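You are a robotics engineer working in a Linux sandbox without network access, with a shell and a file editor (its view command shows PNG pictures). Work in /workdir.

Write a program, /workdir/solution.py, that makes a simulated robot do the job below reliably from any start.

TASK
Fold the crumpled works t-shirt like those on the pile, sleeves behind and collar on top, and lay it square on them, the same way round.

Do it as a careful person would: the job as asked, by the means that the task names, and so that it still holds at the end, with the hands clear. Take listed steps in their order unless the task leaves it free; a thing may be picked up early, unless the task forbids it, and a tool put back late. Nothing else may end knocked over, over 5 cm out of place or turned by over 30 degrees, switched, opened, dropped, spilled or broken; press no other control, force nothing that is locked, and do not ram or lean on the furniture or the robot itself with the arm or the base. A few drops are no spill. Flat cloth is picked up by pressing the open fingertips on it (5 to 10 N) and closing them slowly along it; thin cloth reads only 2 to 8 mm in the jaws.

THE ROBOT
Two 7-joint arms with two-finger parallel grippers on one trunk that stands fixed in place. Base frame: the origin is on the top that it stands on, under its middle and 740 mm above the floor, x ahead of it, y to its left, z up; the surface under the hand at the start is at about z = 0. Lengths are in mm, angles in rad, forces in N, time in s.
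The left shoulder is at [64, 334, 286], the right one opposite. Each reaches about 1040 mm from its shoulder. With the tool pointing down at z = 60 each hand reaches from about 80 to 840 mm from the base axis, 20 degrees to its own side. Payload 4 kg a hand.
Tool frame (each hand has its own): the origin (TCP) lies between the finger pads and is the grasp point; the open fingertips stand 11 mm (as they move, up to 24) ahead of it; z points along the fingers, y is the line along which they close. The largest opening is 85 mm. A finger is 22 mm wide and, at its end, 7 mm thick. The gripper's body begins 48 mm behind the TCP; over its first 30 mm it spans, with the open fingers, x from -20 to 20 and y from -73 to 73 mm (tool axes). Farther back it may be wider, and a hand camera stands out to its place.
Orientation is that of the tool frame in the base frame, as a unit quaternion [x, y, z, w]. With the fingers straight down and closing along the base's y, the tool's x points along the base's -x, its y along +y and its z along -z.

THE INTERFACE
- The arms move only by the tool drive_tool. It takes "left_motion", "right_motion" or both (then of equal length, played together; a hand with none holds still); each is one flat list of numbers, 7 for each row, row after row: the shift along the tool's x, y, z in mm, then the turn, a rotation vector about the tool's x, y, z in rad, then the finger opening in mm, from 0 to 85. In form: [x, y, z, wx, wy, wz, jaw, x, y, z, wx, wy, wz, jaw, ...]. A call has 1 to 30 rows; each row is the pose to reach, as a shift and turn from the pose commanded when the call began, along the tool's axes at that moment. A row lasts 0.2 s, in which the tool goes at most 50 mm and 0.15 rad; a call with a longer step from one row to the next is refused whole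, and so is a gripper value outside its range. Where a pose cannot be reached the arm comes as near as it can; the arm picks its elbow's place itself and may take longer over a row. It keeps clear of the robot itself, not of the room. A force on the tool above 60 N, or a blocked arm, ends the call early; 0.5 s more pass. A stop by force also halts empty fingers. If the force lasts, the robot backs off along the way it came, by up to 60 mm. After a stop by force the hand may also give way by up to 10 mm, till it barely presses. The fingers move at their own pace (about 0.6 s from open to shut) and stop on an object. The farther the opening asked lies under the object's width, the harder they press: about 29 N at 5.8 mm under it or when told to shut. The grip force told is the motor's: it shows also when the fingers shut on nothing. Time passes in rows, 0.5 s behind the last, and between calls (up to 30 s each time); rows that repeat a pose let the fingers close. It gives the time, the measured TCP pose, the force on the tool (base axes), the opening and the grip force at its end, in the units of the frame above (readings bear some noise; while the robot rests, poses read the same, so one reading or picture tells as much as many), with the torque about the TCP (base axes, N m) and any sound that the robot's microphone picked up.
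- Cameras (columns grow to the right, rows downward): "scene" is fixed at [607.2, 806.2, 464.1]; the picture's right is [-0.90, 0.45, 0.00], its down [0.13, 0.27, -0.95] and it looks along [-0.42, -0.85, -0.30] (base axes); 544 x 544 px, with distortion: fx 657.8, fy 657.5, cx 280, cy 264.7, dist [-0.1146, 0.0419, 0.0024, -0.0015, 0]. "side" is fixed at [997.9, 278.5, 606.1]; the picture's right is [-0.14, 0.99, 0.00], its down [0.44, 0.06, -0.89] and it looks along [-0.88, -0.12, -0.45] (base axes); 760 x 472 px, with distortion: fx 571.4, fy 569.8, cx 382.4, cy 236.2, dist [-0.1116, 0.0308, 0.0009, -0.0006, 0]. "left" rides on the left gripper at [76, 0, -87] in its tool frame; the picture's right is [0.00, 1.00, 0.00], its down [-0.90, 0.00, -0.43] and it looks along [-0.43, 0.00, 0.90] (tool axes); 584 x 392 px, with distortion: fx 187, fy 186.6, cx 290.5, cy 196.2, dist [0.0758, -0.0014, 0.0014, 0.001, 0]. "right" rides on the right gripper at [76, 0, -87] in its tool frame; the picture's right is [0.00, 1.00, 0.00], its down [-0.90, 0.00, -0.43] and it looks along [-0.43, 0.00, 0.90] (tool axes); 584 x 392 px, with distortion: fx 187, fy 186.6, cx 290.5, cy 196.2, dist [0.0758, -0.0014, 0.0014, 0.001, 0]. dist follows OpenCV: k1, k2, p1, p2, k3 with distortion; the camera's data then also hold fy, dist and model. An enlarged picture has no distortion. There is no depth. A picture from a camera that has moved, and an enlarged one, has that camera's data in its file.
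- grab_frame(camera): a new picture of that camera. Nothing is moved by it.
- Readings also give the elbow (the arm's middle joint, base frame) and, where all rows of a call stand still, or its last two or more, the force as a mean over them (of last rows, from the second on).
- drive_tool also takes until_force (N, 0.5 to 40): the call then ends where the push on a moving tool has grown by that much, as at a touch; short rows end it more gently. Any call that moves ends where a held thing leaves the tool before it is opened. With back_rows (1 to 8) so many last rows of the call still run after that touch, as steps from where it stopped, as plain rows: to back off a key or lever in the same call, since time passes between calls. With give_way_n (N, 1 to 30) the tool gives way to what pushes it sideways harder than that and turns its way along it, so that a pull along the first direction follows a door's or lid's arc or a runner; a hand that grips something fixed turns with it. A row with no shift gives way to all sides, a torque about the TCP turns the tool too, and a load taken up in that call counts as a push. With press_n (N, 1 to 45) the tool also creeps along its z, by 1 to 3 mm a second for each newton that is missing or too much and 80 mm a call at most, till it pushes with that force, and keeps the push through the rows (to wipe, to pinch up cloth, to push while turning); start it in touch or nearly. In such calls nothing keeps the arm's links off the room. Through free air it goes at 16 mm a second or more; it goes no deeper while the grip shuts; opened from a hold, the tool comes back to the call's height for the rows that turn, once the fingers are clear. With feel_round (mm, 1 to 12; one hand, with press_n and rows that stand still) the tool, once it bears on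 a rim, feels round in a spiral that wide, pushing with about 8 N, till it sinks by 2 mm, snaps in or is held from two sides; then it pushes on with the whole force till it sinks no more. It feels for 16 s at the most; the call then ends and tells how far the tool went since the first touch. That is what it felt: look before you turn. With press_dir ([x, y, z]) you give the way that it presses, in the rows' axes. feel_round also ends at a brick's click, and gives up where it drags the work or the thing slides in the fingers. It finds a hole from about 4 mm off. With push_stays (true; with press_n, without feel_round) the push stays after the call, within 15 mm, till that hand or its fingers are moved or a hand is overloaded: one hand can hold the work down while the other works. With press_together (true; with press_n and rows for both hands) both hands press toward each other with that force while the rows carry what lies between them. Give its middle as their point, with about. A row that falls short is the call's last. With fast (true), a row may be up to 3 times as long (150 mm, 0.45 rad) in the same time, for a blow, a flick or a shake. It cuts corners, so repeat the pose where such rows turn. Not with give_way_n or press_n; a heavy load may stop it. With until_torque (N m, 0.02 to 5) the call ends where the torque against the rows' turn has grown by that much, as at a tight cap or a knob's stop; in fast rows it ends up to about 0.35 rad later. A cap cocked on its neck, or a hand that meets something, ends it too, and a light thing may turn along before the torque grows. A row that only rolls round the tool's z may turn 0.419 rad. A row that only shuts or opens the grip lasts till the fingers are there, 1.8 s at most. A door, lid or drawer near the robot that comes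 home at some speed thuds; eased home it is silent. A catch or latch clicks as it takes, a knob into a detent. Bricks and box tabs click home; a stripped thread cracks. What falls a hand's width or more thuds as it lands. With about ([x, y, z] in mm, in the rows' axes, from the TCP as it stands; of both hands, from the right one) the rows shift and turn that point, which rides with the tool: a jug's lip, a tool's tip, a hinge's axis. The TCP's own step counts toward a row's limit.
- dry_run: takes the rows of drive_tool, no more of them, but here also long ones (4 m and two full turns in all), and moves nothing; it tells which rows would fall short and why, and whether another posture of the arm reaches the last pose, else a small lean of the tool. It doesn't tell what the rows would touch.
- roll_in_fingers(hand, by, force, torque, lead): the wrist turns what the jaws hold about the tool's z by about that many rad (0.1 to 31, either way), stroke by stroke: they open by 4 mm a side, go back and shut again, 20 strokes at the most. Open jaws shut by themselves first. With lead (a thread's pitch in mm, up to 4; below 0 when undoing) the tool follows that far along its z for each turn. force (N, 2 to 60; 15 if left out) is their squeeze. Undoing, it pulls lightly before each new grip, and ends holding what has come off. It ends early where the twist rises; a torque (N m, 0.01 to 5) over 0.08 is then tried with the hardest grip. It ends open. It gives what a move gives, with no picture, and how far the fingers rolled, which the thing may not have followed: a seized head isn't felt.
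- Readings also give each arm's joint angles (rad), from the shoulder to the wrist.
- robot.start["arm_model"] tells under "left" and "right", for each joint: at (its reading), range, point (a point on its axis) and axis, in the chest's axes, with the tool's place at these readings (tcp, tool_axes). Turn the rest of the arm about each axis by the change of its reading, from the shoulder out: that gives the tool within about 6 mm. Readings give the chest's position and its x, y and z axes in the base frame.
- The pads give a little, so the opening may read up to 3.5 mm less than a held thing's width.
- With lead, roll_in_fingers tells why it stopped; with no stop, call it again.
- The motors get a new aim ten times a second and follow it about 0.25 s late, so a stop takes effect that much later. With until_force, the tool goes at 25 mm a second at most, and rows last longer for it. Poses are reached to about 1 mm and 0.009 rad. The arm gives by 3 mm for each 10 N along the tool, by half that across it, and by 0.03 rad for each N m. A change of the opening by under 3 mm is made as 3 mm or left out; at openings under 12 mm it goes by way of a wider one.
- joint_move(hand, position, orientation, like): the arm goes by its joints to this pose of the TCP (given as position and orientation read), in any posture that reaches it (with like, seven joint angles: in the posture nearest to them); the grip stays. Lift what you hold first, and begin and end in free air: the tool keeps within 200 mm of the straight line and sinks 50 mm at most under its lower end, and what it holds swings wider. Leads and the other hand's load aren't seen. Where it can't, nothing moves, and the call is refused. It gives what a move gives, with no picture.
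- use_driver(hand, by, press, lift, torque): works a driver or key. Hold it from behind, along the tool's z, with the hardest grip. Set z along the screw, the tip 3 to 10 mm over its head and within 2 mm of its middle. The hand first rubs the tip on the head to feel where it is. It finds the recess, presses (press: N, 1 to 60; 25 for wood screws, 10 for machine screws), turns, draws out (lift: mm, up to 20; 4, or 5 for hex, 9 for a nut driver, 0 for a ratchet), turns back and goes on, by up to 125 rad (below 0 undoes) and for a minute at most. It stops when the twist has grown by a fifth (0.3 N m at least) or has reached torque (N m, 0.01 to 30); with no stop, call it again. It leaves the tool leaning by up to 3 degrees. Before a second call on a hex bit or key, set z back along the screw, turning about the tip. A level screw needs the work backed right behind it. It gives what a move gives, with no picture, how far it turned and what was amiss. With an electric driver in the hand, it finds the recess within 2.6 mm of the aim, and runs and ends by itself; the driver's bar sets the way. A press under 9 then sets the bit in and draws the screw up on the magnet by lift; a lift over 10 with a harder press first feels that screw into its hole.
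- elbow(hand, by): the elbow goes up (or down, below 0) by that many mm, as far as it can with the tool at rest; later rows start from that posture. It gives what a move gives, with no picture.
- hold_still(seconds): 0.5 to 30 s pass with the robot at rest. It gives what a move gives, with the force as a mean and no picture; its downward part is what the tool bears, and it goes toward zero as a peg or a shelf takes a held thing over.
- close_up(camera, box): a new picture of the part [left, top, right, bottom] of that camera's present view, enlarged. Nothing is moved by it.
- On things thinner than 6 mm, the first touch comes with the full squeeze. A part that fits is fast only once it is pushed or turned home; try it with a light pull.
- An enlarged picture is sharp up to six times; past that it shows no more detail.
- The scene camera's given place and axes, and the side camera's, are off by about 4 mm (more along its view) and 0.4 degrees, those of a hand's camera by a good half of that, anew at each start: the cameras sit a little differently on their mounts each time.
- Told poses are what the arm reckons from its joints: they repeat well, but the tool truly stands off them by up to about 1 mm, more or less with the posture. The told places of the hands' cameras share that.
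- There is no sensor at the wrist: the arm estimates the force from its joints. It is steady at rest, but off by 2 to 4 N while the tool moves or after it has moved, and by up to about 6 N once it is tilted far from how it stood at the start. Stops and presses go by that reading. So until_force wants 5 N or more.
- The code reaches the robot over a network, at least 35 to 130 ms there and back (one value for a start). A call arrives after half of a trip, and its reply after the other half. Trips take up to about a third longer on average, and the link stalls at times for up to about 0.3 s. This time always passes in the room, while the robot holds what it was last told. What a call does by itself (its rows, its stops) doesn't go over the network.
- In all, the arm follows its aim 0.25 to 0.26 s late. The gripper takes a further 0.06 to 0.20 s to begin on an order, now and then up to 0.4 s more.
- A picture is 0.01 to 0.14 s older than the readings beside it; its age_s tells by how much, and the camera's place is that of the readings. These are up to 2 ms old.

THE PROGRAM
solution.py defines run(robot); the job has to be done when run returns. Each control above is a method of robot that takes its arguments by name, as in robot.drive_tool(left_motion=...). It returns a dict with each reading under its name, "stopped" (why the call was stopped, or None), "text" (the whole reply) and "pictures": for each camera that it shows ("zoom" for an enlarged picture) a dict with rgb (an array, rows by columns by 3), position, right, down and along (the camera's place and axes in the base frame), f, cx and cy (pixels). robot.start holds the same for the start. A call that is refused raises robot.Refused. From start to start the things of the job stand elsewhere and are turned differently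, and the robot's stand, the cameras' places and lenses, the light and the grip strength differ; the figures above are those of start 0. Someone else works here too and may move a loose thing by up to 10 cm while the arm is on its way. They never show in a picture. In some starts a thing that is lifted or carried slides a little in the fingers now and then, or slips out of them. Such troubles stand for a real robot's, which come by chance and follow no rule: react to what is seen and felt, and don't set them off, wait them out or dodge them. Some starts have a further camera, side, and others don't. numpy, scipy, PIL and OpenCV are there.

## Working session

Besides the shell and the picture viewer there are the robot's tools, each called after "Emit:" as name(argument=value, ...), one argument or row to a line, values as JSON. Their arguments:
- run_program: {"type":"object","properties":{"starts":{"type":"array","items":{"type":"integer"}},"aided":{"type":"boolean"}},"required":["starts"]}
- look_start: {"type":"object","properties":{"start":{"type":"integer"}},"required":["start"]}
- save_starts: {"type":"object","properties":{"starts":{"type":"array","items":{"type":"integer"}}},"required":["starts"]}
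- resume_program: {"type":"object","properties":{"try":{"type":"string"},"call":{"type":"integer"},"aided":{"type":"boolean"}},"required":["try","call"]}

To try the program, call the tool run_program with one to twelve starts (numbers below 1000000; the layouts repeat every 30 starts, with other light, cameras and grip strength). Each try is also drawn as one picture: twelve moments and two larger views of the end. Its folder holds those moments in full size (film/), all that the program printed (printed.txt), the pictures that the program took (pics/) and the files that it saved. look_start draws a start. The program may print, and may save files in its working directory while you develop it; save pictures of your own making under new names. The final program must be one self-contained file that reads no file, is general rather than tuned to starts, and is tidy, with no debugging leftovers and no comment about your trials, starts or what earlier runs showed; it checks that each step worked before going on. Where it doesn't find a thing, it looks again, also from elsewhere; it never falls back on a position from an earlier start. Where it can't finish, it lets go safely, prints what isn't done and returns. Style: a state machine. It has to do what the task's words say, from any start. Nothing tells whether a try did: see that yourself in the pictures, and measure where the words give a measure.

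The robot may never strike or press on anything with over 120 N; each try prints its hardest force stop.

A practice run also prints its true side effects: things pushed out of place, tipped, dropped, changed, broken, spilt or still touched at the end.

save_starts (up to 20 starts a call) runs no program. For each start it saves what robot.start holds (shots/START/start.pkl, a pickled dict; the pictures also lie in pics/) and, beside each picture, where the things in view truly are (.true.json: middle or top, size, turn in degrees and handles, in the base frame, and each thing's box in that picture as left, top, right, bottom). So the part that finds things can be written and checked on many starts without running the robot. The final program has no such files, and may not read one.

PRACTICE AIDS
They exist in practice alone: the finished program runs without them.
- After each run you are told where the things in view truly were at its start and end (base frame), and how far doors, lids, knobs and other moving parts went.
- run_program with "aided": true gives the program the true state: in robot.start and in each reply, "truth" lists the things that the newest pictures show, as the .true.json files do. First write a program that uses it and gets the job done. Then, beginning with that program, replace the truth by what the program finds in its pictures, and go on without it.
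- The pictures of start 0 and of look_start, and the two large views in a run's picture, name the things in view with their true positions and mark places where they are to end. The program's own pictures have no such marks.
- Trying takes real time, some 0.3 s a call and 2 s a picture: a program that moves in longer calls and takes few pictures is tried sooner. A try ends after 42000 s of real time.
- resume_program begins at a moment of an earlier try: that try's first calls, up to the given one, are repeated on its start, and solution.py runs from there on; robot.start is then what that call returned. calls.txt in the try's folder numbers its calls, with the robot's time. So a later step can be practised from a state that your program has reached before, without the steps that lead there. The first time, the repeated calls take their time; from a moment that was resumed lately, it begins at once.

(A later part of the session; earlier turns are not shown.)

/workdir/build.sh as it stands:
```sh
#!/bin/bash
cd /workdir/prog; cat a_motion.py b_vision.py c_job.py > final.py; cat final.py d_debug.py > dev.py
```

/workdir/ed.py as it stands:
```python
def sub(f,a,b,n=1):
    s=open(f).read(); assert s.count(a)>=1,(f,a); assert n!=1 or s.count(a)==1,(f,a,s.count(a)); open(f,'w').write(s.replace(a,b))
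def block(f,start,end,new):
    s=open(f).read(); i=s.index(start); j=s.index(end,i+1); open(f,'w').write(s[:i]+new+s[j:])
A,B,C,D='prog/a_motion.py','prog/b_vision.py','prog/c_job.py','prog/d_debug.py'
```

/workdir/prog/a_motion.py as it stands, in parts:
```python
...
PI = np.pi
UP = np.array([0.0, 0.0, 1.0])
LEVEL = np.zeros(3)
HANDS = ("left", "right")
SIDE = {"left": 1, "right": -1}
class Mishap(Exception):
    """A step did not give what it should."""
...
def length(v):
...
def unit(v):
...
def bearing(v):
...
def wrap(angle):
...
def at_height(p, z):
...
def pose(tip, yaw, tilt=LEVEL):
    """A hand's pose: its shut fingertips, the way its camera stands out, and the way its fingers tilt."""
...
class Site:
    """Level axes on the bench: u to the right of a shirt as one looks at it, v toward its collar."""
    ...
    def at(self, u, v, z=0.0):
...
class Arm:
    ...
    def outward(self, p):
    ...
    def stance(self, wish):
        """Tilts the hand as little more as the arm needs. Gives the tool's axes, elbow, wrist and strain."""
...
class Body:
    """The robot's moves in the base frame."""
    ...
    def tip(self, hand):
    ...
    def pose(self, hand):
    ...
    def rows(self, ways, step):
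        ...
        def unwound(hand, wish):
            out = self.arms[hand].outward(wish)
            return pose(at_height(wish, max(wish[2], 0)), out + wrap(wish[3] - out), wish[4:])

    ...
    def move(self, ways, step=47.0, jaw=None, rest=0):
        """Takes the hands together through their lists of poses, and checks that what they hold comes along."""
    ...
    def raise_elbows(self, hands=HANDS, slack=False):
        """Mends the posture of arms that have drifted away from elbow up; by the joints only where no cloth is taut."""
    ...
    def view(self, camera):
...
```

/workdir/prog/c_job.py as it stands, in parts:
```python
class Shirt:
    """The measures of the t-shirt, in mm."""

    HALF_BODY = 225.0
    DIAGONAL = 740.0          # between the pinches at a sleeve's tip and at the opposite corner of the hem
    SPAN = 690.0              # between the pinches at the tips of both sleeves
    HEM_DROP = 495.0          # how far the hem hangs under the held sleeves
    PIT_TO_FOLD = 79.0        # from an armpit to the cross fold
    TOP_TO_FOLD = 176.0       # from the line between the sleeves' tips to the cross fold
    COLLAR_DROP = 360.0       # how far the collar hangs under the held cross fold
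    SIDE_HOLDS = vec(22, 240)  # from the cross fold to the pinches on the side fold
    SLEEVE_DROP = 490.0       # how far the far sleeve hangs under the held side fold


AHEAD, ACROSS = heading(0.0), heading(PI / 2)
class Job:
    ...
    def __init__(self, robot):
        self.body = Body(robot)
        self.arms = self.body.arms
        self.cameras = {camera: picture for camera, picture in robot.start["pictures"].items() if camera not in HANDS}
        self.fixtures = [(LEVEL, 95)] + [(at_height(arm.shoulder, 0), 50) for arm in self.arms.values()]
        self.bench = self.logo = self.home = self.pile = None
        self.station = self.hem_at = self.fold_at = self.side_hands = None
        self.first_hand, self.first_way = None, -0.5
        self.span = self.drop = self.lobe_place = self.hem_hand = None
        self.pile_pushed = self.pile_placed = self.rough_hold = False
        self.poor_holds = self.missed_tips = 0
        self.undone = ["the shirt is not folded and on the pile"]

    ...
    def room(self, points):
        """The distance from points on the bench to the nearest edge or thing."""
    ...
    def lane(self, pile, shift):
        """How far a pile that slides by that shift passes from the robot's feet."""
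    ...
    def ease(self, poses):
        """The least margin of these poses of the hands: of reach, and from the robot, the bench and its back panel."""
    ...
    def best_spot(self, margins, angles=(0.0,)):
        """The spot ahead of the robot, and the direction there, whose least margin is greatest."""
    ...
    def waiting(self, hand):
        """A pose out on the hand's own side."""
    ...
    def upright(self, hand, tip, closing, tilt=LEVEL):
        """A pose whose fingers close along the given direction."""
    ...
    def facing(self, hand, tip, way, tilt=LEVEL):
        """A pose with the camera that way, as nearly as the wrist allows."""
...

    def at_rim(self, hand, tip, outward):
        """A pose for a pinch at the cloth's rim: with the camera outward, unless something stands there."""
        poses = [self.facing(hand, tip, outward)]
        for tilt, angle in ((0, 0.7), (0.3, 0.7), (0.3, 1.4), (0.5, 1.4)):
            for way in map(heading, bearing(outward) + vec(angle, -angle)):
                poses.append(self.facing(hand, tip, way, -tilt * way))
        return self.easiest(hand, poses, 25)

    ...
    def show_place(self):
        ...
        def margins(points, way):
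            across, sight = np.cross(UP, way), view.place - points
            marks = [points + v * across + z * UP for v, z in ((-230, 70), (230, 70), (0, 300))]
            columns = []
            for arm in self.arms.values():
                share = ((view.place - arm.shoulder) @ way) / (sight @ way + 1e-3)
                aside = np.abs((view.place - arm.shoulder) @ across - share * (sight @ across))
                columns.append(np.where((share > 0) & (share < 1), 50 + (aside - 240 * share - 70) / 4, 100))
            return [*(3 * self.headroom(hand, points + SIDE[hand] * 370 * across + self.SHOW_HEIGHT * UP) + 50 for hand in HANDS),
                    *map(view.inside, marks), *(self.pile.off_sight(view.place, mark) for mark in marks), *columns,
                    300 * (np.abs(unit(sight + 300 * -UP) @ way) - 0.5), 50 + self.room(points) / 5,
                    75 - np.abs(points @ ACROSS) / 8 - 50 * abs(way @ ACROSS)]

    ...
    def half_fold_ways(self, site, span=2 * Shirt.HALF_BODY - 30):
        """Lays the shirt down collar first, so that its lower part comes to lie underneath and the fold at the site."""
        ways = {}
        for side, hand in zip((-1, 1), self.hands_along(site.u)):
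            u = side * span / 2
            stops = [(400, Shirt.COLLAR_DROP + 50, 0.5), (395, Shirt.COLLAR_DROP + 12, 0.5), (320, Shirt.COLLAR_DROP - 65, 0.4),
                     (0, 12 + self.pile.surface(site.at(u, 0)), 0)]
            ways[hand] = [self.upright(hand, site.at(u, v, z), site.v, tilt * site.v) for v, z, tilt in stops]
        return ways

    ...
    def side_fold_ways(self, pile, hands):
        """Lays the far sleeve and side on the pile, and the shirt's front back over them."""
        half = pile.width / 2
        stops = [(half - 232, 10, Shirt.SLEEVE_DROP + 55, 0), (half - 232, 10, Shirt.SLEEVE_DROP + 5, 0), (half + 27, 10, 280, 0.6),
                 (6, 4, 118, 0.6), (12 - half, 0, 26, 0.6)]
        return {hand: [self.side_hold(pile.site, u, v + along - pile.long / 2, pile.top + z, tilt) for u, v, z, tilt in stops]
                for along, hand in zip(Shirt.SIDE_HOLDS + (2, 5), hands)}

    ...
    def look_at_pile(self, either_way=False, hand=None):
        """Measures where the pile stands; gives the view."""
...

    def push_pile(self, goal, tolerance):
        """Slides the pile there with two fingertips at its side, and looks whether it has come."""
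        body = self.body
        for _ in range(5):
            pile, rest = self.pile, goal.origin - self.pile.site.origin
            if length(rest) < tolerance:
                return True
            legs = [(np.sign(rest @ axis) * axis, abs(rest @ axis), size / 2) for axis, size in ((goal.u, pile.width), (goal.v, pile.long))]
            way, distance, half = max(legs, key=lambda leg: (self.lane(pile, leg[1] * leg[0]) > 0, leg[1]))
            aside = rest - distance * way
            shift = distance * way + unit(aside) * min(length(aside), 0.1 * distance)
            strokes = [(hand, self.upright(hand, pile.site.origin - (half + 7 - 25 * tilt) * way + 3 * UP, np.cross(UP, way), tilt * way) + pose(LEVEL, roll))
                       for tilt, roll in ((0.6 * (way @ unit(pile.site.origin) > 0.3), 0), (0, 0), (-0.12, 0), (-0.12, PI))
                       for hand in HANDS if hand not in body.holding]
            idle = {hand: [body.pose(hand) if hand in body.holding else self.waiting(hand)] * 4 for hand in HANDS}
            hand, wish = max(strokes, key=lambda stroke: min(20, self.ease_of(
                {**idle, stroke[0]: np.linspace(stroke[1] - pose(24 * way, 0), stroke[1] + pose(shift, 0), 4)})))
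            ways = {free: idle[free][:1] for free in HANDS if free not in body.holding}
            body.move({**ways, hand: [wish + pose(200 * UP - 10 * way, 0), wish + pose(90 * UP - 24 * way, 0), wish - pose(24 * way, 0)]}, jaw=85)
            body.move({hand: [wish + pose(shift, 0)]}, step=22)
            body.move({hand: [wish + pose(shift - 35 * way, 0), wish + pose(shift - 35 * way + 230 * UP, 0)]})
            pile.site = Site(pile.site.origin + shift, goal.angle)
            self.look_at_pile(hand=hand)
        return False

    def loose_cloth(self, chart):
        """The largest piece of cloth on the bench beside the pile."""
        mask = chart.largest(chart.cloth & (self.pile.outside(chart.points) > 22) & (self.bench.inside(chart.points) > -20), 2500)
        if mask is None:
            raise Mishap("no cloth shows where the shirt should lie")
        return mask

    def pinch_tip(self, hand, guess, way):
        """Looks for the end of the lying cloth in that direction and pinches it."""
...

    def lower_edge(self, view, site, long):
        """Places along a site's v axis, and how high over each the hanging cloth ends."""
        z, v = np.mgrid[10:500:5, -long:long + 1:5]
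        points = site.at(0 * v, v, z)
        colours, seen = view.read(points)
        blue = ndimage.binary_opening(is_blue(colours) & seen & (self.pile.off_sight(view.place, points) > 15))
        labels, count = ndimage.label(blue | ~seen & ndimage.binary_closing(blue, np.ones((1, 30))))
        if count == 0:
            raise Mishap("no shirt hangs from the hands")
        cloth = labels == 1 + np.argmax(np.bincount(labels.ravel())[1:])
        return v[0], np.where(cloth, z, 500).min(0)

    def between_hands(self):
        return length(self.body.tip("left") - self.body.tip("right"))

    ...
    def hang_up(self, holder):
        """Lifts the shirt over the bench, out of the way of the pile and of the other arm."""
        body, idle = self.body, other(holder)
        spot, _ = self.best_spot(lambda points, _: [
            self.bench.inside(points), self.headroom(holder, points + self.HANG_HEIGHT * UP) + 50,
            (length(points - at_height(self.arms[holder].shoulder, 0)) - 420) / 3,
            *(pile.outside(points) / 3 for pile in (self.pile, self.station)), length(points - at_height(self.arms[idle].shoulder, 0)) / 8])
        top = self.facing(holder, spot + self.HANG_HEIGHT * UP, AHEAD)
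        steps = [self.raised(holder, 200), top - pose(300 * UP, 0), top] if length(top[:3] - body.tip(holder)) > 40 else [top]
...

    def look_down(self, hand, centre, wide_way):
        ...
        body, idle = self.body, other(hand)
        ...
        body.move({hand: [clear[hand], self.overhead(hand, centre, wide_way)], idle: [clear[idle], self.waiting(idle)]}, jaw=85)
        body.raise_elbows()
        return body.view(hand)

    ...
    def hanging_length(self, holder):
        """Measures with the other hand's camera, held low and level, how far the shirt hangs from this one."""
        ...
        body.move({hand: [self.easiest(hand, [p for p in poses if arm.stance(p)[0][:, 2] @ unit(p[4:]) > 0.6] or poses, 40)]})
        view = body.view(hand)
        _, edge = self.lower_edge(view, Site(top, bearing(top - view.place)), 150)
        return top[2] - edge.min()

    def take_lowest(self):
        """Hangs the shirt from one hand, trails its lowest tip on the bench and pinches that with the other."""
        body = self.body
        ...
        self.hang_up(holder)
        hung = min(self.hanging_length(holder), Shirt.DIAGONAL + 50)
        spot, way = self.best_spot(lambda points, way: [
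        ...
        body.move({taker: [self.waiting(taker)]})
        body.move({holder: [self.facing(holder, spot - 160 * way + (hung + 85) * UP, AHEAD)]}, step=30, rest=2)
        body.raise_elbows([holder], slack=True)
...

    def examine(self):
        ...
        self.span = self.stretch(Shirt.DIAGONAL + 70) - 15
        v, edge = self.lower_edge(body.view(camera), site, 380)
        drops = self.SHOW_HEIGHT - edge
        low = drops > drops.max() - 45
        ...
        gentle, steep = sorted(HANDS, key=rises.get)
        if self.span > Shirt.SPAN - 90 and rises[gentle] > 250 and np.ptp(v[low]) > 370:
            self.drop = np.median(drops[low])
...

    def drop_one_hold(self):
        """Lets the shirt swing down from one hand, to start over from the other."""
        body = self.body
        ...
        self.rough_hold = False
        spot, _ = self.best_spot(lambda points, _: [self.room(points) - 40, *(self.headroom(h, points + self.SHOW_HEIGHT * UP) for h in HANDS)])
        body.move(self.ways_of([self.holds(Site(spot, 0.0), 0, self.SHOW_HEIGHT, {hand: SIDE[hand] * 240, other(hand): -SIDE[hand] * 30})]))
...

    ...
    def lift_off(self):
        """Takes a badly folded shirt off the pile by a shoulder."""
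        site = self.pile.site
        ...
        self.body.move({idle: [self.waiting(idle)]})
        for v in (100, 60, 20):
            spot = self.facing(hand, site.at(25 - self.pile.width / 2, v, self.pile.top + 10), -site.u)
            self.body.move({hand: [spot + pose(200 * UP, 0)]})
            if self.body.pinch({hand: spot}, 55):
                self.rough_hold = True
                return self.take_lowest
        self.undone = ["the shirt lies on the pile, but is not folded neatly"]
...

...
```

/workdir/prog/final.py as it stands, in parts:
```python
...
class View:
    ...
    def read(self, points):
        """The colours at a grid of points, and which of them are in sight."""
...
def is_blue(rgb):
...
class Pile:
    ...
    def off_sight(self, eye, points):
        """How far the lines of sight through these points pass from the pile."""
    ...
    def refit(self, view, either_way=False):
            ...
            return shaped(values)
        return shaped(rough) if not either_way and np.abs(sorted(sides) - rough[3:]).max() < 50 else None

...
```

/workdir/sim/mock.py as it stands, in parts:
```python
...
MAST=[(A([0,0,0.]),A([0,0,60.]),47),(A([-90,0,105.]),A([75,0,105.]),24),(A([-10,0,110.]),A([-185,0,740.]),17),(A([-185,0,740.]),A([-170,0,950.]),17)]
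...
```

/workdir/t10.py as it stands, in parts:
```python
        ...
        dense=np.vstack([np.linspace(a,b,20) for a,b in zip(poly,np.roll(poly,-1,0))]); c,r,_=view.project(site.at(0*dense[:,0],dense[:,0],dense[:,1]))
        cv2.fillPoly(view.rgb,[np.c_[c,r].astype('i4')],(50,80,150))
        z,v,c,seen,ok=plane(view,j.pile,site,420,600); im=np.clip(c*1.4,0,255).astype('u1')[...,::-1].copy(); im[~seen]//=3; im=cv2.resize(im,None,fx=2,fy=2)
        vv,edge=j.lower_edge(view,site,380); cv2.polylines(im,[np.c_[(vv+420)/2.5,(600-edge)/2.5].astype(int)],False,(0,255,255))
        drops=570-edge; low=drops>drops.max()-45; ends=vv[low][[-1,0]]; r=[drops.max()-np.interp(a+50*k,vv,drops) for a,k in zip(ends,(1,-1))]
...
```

View /workdir/v/a.png

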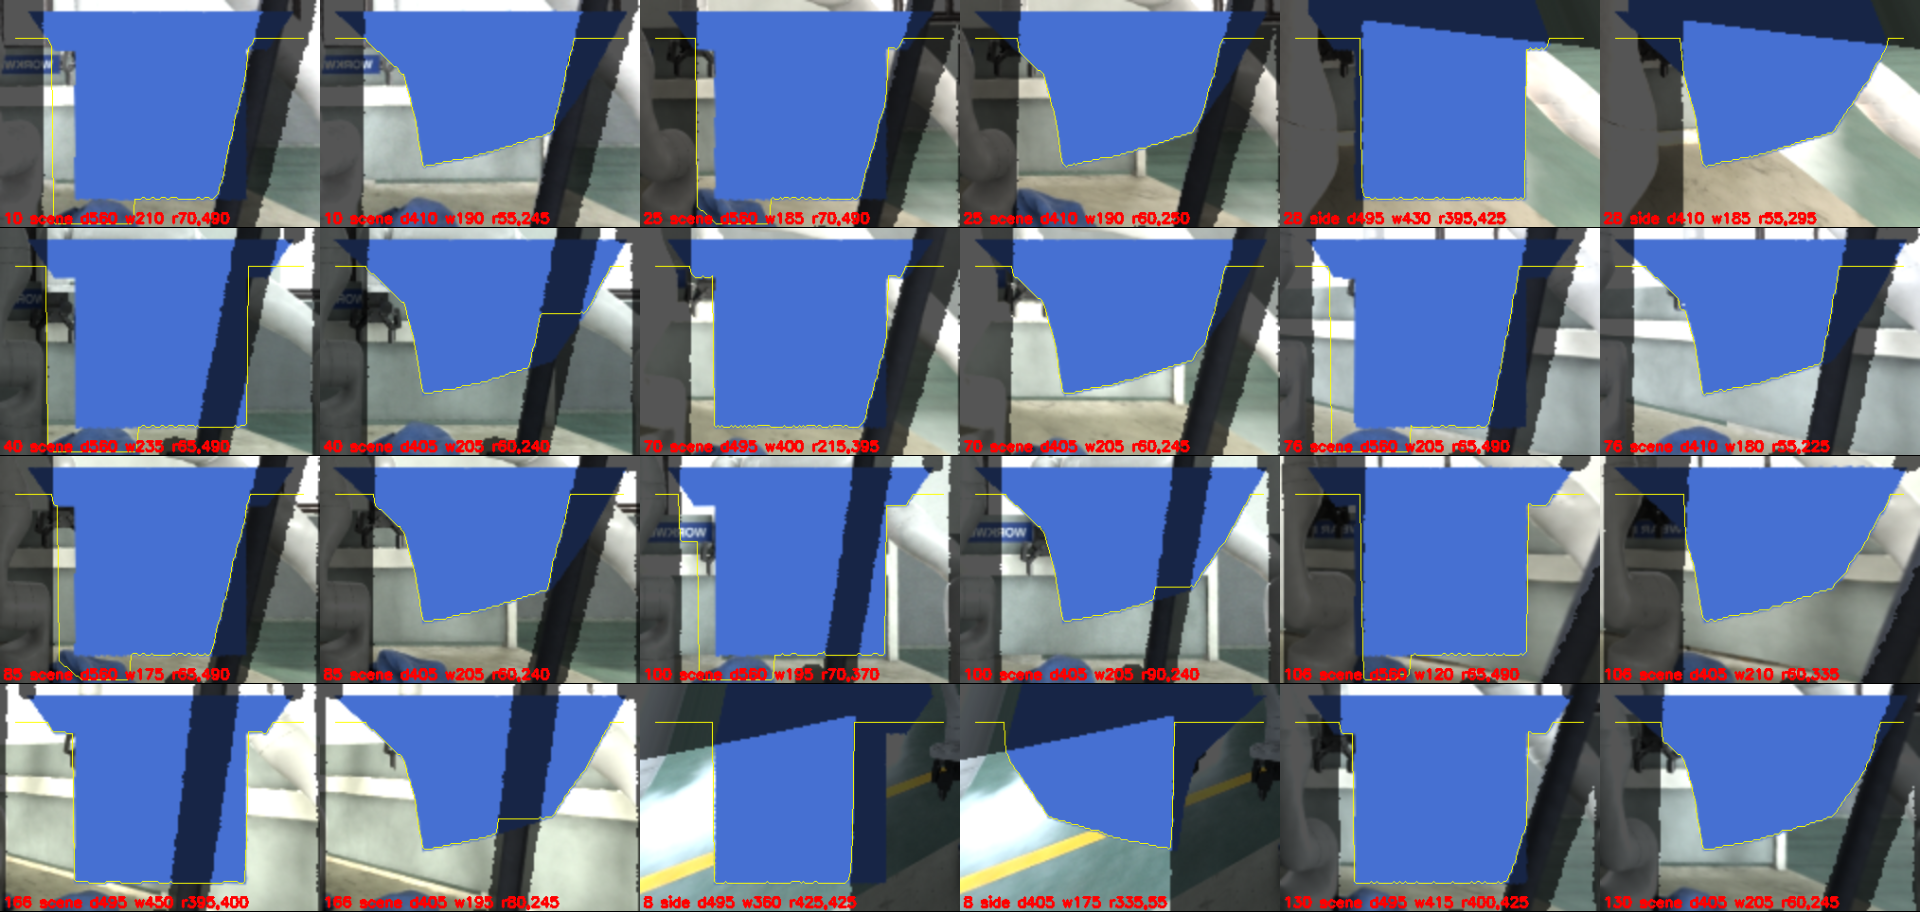

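```bash
cd /workdir && python3 - <<'E'
from ed import *
sub(C,"""            for arm in self.arms.values():
                share = ((view.place - arm.shoulder) @ way) / (sight @ way + 1e-3)
                aside = np.abs((view.place - arm.shoulder) @ across - share * (sight @ across))
                columns.append(np.where((share > 0) & (share < 1), 50 + (aside - 240 * share - 70) / 4, 100))
""","""            for post, radius in [(arm.shoulder, 70) for arm in self.arms.values()] + [(Body.MAST[0, 2], 35)]:
                share = ((view.place - post) @ way) / (sight @ way + 1e-3)
                aside = np.abs((view.place - post) @ across - share * (sight @ across))
                posts.append(np.where((share > 0) & (share < 1), 48 + (aside - 240 * share - radius) / 4, 100))
""")
sub(C,"            columns = []\n","            posts = []\n")
sub(C,"for mark in marks), *columns,","for mark in marks), *posts,")
sub(C,"unit(sight + 300 * -UP)","unit(sight - 300 * UP)")
block(C,"    def lower_edge(self","    def between_hands",'''    def lower_edge(self, view, site, long, top):
        """Places along a site's v axis, and how high over each the cloth ends that hangs from that height."""
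        z, v = np.mgrid[10:top - 65:5, -long:long + 1:5]
        points = site.at(0 * v, v, z)
        colours, seen = view.read(points)
        blue = ndimage.binary_opening(is_blue(colours) & seen & (self.pile.off_sight(view.place, points) > 15))
        labels, count = ndimage.label(blue | ~seen & ndimage.binary_closing(blue, np.ones((1, 30))))
        if count == 0:
            raise Mishap("no shirt hangs from the hands")
        cloth = labels == 1 + np.argmax(np.bincount(labels.ravel())[1:])
        rows = np.where(cloth.any(0), cloth.argmax(0), len(z) - 1)
        sure = seen[np.maximum(rows - 2, 0), np.arange(len(rows))]
        sure[[0, -1]] = True
        return v[0], np.interp(v[0], v[0, sure], z[rows[sure], 0])

''')
sub(C,"site, 380)\n        drops","site, 380, self.SHOW_HEIGHT)\n        drops")
sub(C,"bearing(top - view.place)), 150)","bearing(top - view.place)), 150, top[2])")
E
./build.sh; sed -i 's/j.lower_edge(view,site,380)/j.lower_edge(view,site,380,570)/' t10.py ev2.py
sed -i 's/^        cv2.fillPoly(view.rgb/        view.rgb[is_blue(view.rgb)\&(np.indices(view.free.shape)[0]>view.project(site.at(0,0,260))[1])]=120; cv2.fillPoly(view.rgb/' t10.py
python3 t9.py side | cut -c1-110; python3 t10.py 10 25 28 40 70 76 85 100 106 166 8 130
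```

```text
 10 L10 | scene [500 110] -0.2 hidden   0% pile   0% cos 0.77 ease   95 room  120
 14 L14 | scene [570 180] -0.0 hidden   0% pile   0% cos 0.85 ease   95 room  100
 16 L16 | scene [380 -80] -0.0 hidden   1% pile   0% cos 0.74 ease   95 room  182
 25 L25 | scene [430 140] -0.2 hidden   4% pile   0% cos 0.68 ease  100 room  240
 28 L28 | side  [370 210] +0.1 hidden   9% pile   0% cos 0.65 ease  100 room  282 | scene [ 199 -330] +0.1 hid
 40 L10 | scene [480  90] -0.3 hidden   4% pile   0% cos 0.71 ease   95 room  140
 44 L14 | scene [400 150] -0.1 hidden   0% pile   0% cos 0.72 ease  100 room  258
 46 L16 | scene [ 390 -100] -0.1 hidden   0% pile   0% cos 0.74 ease   95 room  161
 55 L25 | scene [390 160] -0.1 hidden   1% pile   0% cos 0.70 ease  100 room  268
 58 L28 | scene [540   0] +0.4 hidden   0% pile   0% cos 0.69 ease   94 room  106
 70 L10 | scene [440 120] -0.2 hidden   4% pile   0% cos 0.70 ease   95 room  180
 74 L14 | scene [410 210] -0.0 hidden   2% pile   0% cos 0.74 ease  100 room  260
 76 L16 | scene [490  70] -0.3 hidden   0% pile   0% cos 0.76 ease   64 room   74
 85 L25 | scene [450 130] -0.2 hidden   3% pile   0% cos 0.72 ease  100 room  220
 88 L28 | scene [420 230] -0.0 hidden   7% pile   0% cos 0.71 ease  100 room  250
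100 L10 | scene [520  40] -0.4 hidden   2% pile   0% cos 0.73 ease   94 room  100
104 L14 | scene [ 270 -310] +0.2 hidden   0% pile   2% cos 0.60 ease  100 room  -29
106 L16 | scene [300 210] +0.1 hidden   9% pile   0% cos 0.69 ease   95 room  109
115 L25 | scene [440 150] -0.1 hidden   0% pile   0% cos 0.76 ease  100 room  230
118 L28 | scene [390 200] -0.0 hidden   1% pile   0% cos 0.73 ease  100 room  280
130 L10 | scene [400 180] -0.1 hidden   7% pile   0% cos 0.68 ease  100 room  220
134 L14 | scene [540   0] +0.3 hidden   0% pile   0% cos 0.70 ease   94 room  106
136 L16 | scene [390 -50] -0.0 hidden   0% pile   0% cos 0.86 ease   95 room  196
166 L16 | side  [420 -20] -0.1 hidden   0% pile   0% cos 0.73 ease   95 room  187 | scene [600 -60] +0.4 hidde
```

View /workdir/v/a.png

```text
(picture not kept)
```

```bash
cd /workdir && grep -h -A1 "w45" runs/014_start6[78]/log.txt | grep press_n | head -4 | cut -c1-120; python3 - <<'E'
from ed import *
sub(C,"if self.span > Shirt.SPAN - 90 and rises[gentle] > 250 and np.ptp(v[low]) > 370:","if self.span > Shirt.SPAN - 90 and rises[gentle] > 130 and np.ptp(v[low]) > 370 and drops.max() > Shirt.HEM_DROP - 50:")
# turn of the hanging shirt
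sub(C,'''    def at_rim(self''','''    def dangling(self, hand, tip):
        """A pose that holds the shirt up, turned so that its bulk leads when it is trailed toward the hand's own side."""
        out = self.arms[hand].outward(tip)
        return pose(tip, out + np.clip(wrap(SIDE[hand] * PI / 2 + self.twist - out), -2.4, 2.4))

    def at_rim(self''')
sub(C,"top = self.facing(holder, spot + self.HANG_HEIGHT * UP, AHEAD)","top = self.dangling(holder, spot + self.HANG_HEIGHT * UP)")
sub(C,"self.first_hand, self.first_way = None, -0.5","self.first_hand, self.first_way, self.twist = None, -0.5, 2.1")
sub(C,"self.span = self.drop = self.lobe_place","self.hung = self.span = self.drop = self.lobe_place")
block(C,"        view = body.view(hand)\n        _, edge","    def take_lowest",'''        for height in (top[2], top[2] - 300):
            if height < top[2]:
                body.move({holder: [self.dangling(holder, at_height(top, height))]}, rest=3)
            view = body.view(hand)
            with suppress(Mishap):
                return height - self.lower_edge(view, Site(top, bearing(top - view.place)), 150, height)[1].min()
        raise Mishap("no shirt hangs from the hand")

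''')
sub(C,"hung = min(self.hanging_length(holder), Shirt.DIAGONAL + 50)","self.hung = min(self.hanging_length(holder), Shirt.DIAGONAL + 50)")
block(C,"        body.move({holder: [self.facing(holder, spot - 160 * way","        body.raise_elbows()\n        self.pinch_tip(taker",'''        start, end = self.dangling(holder, spot - 160 * way + (self.hung + 85) * UP), spot + 390 * way + max(self.hung - 270, 130) * UP
        body.move({holder: [start]}, step=30, rest=2)
        body.raise_elbows([holder], slack=True)
        body.move({holder: [pose(end, start[3] + self.arms[holder].outward(end) - self.arms[holder].outward(start))]})
''')
block(C,'        """Lets the shirt swing down from one hand',"        spot, _ = self.best_spot(lambda points, _: [self.room(points) - 40",'''        """Lets the shirt swing down, to start over: from the older hold, turned another way, if that seems to be on a tip."""
        body = self.body
        self.poor_holds += 1
        older, newer = body.holding
        hand = older
        if self.hung > Shirt.DIAGONAL - 80 and self.poor_holds % 3 and not self.rough_hold:
            hand, self.twist = newer, self.twist + 2 * PI / 3
        self.rough_hold = False
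''')
# pushing
sub(A,"max(wish[2], 0))","max(wish[2], -10 * (self.jaw[hand] == 85)))")
block(C,"    def push_pile(self","    def loose_cloth",'''    def stroke(self, hand, start, way, shift, tilt, roll):
        """The poses of a push in which the open fingertips skim the bench, so that they meet the lowest shirt of the pile."""
        wish, poses = self.upright(hand, start + 15 * tilt * way, np.cross(UP, way), tilt * way) + pose(LEVEL, roll), []
        for offset in (-24 * way, shift / 2, shift, shift - 35 * way):
            x, y, z = self.arms[hand].stance(wish + pose(offset, 0))[0][2]
            poses.append(wish + pose(offset + (4 + 11 * abs(x) + 49 * abs(y) + 13 * z) * UP, 0))
        return [poses[0] + pose(200 * UP, 0), poses[0] + pose(90 * UP, 0), *poses, poses[-1] + pose(230 * UP, 0)]

    def push_pile(self, goal, tolerance):
        """Slides the pile there with two fingertips at its side, and looks whether it has come."""
        body = self.body
        free = [hand for hand in HANDS if hand not in body.holding]
        idle = {hand: self.waiting(hand) if hand in free else body.pose(hand) for hand in HANDS}
        for _ in range(5):
            pile, rest = self.pile, goal.origin - self.pile.site.origin
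            if length(rest) < tolerance:
                return True
            legs = [(np.sign(rest @ axis) * axis, abs(rest @ axis), size / 2) for axis, size in ((goal.u, pile.width), (goal.v, pile.long))]
            way, distance, half = max(legs, key=lambda leg: (self.lane(pile, leg[1] * leg[0]) > 0, leg[1]))
            aside = rest - distance * way
            start, shift = pile.site.origin - (half + 13) * way, distance * way + unit(aside) * min(length(aside), 0.1 * distance)
            strokes = [(hand, self.stroke(hand, start, way, shift, tilt, roll))
                       for hand in sorted(free, key=lambda hand: length(start + shift / 2 - self.arms[hand].shoulder))
                       for tilt, roll in ((0.4 * (way @ unit(pile.site.origin) > 0.3), 0), (0, 0), (-0.12, 0), (-0.12, PI))]
            hand, poses = max(strokes, key=lambda stroke: min(20, *(self.ease({**idle, stroke[0]: wish}) for wish in stroke[1])))
            body.move({**{resting: [idle[resting]] for resting in free}, hand: poses[:3]}, jaw=85)
            body.move({hand: poses[3:5]}, step=22)
            body.move({hand: poses[5:]})
            pile.site = Site(pile.site.origin + shift, goal.angle)
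            self.look_at_pile(hand=hand)
        return False

''')
sub(B,"rough[3:]).max() < 50","rough[3:]).max() < 80")
# fold measures
sub(C,"PIT_TO_FOLD = 79.0 ","PIT_TO_FOLD = 90.0 "); sub(C,"TOP_TO_FOLD = 176.0","TOP_TO_FOLD = 187.0"); sub(C,"COLLAR_DROP = 360.0","COLLAR_DROP = 371.0")
sub(C,"[(400, Shirt.COLLAR_DROP + 50, 0.5), (395, Shirt.COLLAR_DROP + 12, 0.5), (320, Shirt","[(411, Shirt.COLLAR_DROP + 50, 0.5), (406, Shirt.COLLAR_DROP + 12, 0.5), (331, Shirt")
sub(C,"""stops = [(half - 232, 10, Shirt.SLEEVE_DROP + 55, 0), (half - 232, 10, Shirt.SLEEVE_DROP + 5, 0), (half + 27, 10, 280, 0.6),
                 (6, 4, 118, 0.6), (12 - half, 0, 26, 0.6)]""","""stops = [(half - 226, 10, Shirt.SLEEVE_DROP + 55, 0), (half - 226, 10, Shirt.SLEEVE_DROP + 5, 0), (half + 33, 10, 280, 0.6),
                 (12, 4, 118, 0.6), (18 - half, 0, 26, 0.6)]""")
# lift off
sub(C,'''"""Takes a badly folded shirt off the pile by a shoulder."""''','''"""Takes a badly folded shirt off the pile, by its collar if it can."""''')
sub(C,"""        for v in (100, 60, 20):
            spot = self.facing(hand, site.at(25 - self.pile.width / 2, v, self.pile.top + 10), -site.u)""","""        for u, v in ((-70, 145), (-100, 100), (-110, 20)):
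            spot = self.facing(hand, site.at(u, v, self.pile.top + 10), -site.u)""")
sub(C,"""                self.rough_hold = True
                return self.take_lowest""","""                self.rough_hold = True
                return self.place_pile""")
E
./build.sh; cat t5.py | head -30; cat t6.py | head -30
```

```text
   #29 drive 6 {'press_n': 7} t=57.9 real=331 | r [318, 47, 1] w46.0 F[0, -1, 7] q[0.8, 0.7, -0.2, 1.8, 0.2, 0.6, -1.0]
   #46 drive 6 {'press_n': 7} t=91.0 real=2227 | l [393, 193, 0] w45.6 F[-1, 1, 7] q[0.4, 0.6, 0.1, 2.2, -0.1, 0.4, -1.6
   #47 drive 3 {'press_n': 7} t=93.3 real=2365 | l [393, 193, 2] w2.4 F[1, 0, 6] q[0.4, 0.6, 0.1, 2.2, -0.1, 0.4, -1.6]
   #63 drive 6 {'press_n': 7} t=122.3 real=4058 | l [386, 99, 0] w45.6 F[-1, -1, 7] q[0.8, 0.7, 0.2, 2.0, -0.3, 0.5, -0.
from tj import *
for s in (7,9,2,0,1,23,10,14,16,20):
    j=mkjob(s,False); j.plan(); out=f'{s}:'
    for pile in (j.home,j.station):
      j.pile=pile
      for holder in HANDS:
        self=j; idle=other(holder)
        m=lambda points,_:[self.bench.inside(points), self.headroom(holder, points + self.HANG_HEIGHT * UP) + 50,(length(points - at_height(self.arms[holder].shoulder, 0)) - 420) / 3,*(pile.outside(points) / 3 for pile in (self.pile, self.station)), length(points - at_height(self.arms[idle].shoulder, 0)) / 8]
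        spot,_=j.best_spot(m); out+=f' {holder[0]} {spot[:2].astype(int)} d{length(spot[:2]-j.arms[holder].shoulder[:2]):.0f} p{pile.outside(spot):.0f} q2 {j.arms[holder].joints(j.facing(holder,spot+850*UP,AHEAD))[1]:.1f}|'
    print(out)
    out='    trail'
    for holder in HANDS:
        taker=other(holder)
        m=lambda points, way: [self.room(points), self.room(points + 130 * way), self.reach(taker, points) + 70,
            self.headroom(holder, points + 390 * way + 500 * UP) + 60, self.headroom(holder, points - 160 * way + self.HANG_HEIGHT * UP) + 60,
            length(points - 160 * way - at_height(self.arms[taker].shoulder, 0)) - 140]
        spot,way=j.best_spot(m,SIDE[holder] * np.arange(0.9, 2.0, 0.1)); out+=f' {holder[0]} {spot[:2].astype(int)} {bearing(way):.1f} m{min(m(spot,way)):.0f} start {(spot-160*way)[:2].round()} end {(spot+390*way)[:2].round()} in {j.bench.inside(spot+390*way):.0f}|'
    print(out)
from tj import *
def show(j,pile,goal):
    self=j; rest=goal.origin-pile.site.origin
    legs = [(np.sign(rest @ axis) * axis, abs(rest @ axis), size / 2) for axis, size in ((goal.u, pile.width), (goal.v, pile.long))]
    way, distance, half = max(legs, key=lambda leg: (self.lane(pile, leg[1] * leg[0]) > 0, leg[1])); shift=distance*way
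    out=[]
    for tilt,roll in ((0.6 * (way @ unit(pile.site.origin) > 0.3), 0), (0, 0), (-0.12, 0), (-0.12, PI)):
        for hand in HANDS:
            w=self.upright(hand, pile.site.origin - (half + 7 - 25 * tilt) * way + 3 * UP, np.cross(UP, way), tilt * way)+pose(LEVEL,roll)
            out.append(f'{hand[0]}{tilt:.2f}:{self.ease_of({hand: np.linspace(w - pose(24 * way, 0), w + pose(shift, 0), 4)}):.0f} c{heading(w[3])@way:.0f}')
    print('  ',np.round(goal.of(goal.origin+shift)),' '.join(out))
    return Pile(Site(pile.site.origin+shift,pile.site.angle),pile.width,pile.long,pile.top)
for s in (10,14,16):
    j=mkjob(s); print(s)
    for a,b in ((j.home,j.station),(j.station,j.home)):
        p=a
        while length(p.site.origin-b.site.origin)>5: p=show(j,p,b.site)
```

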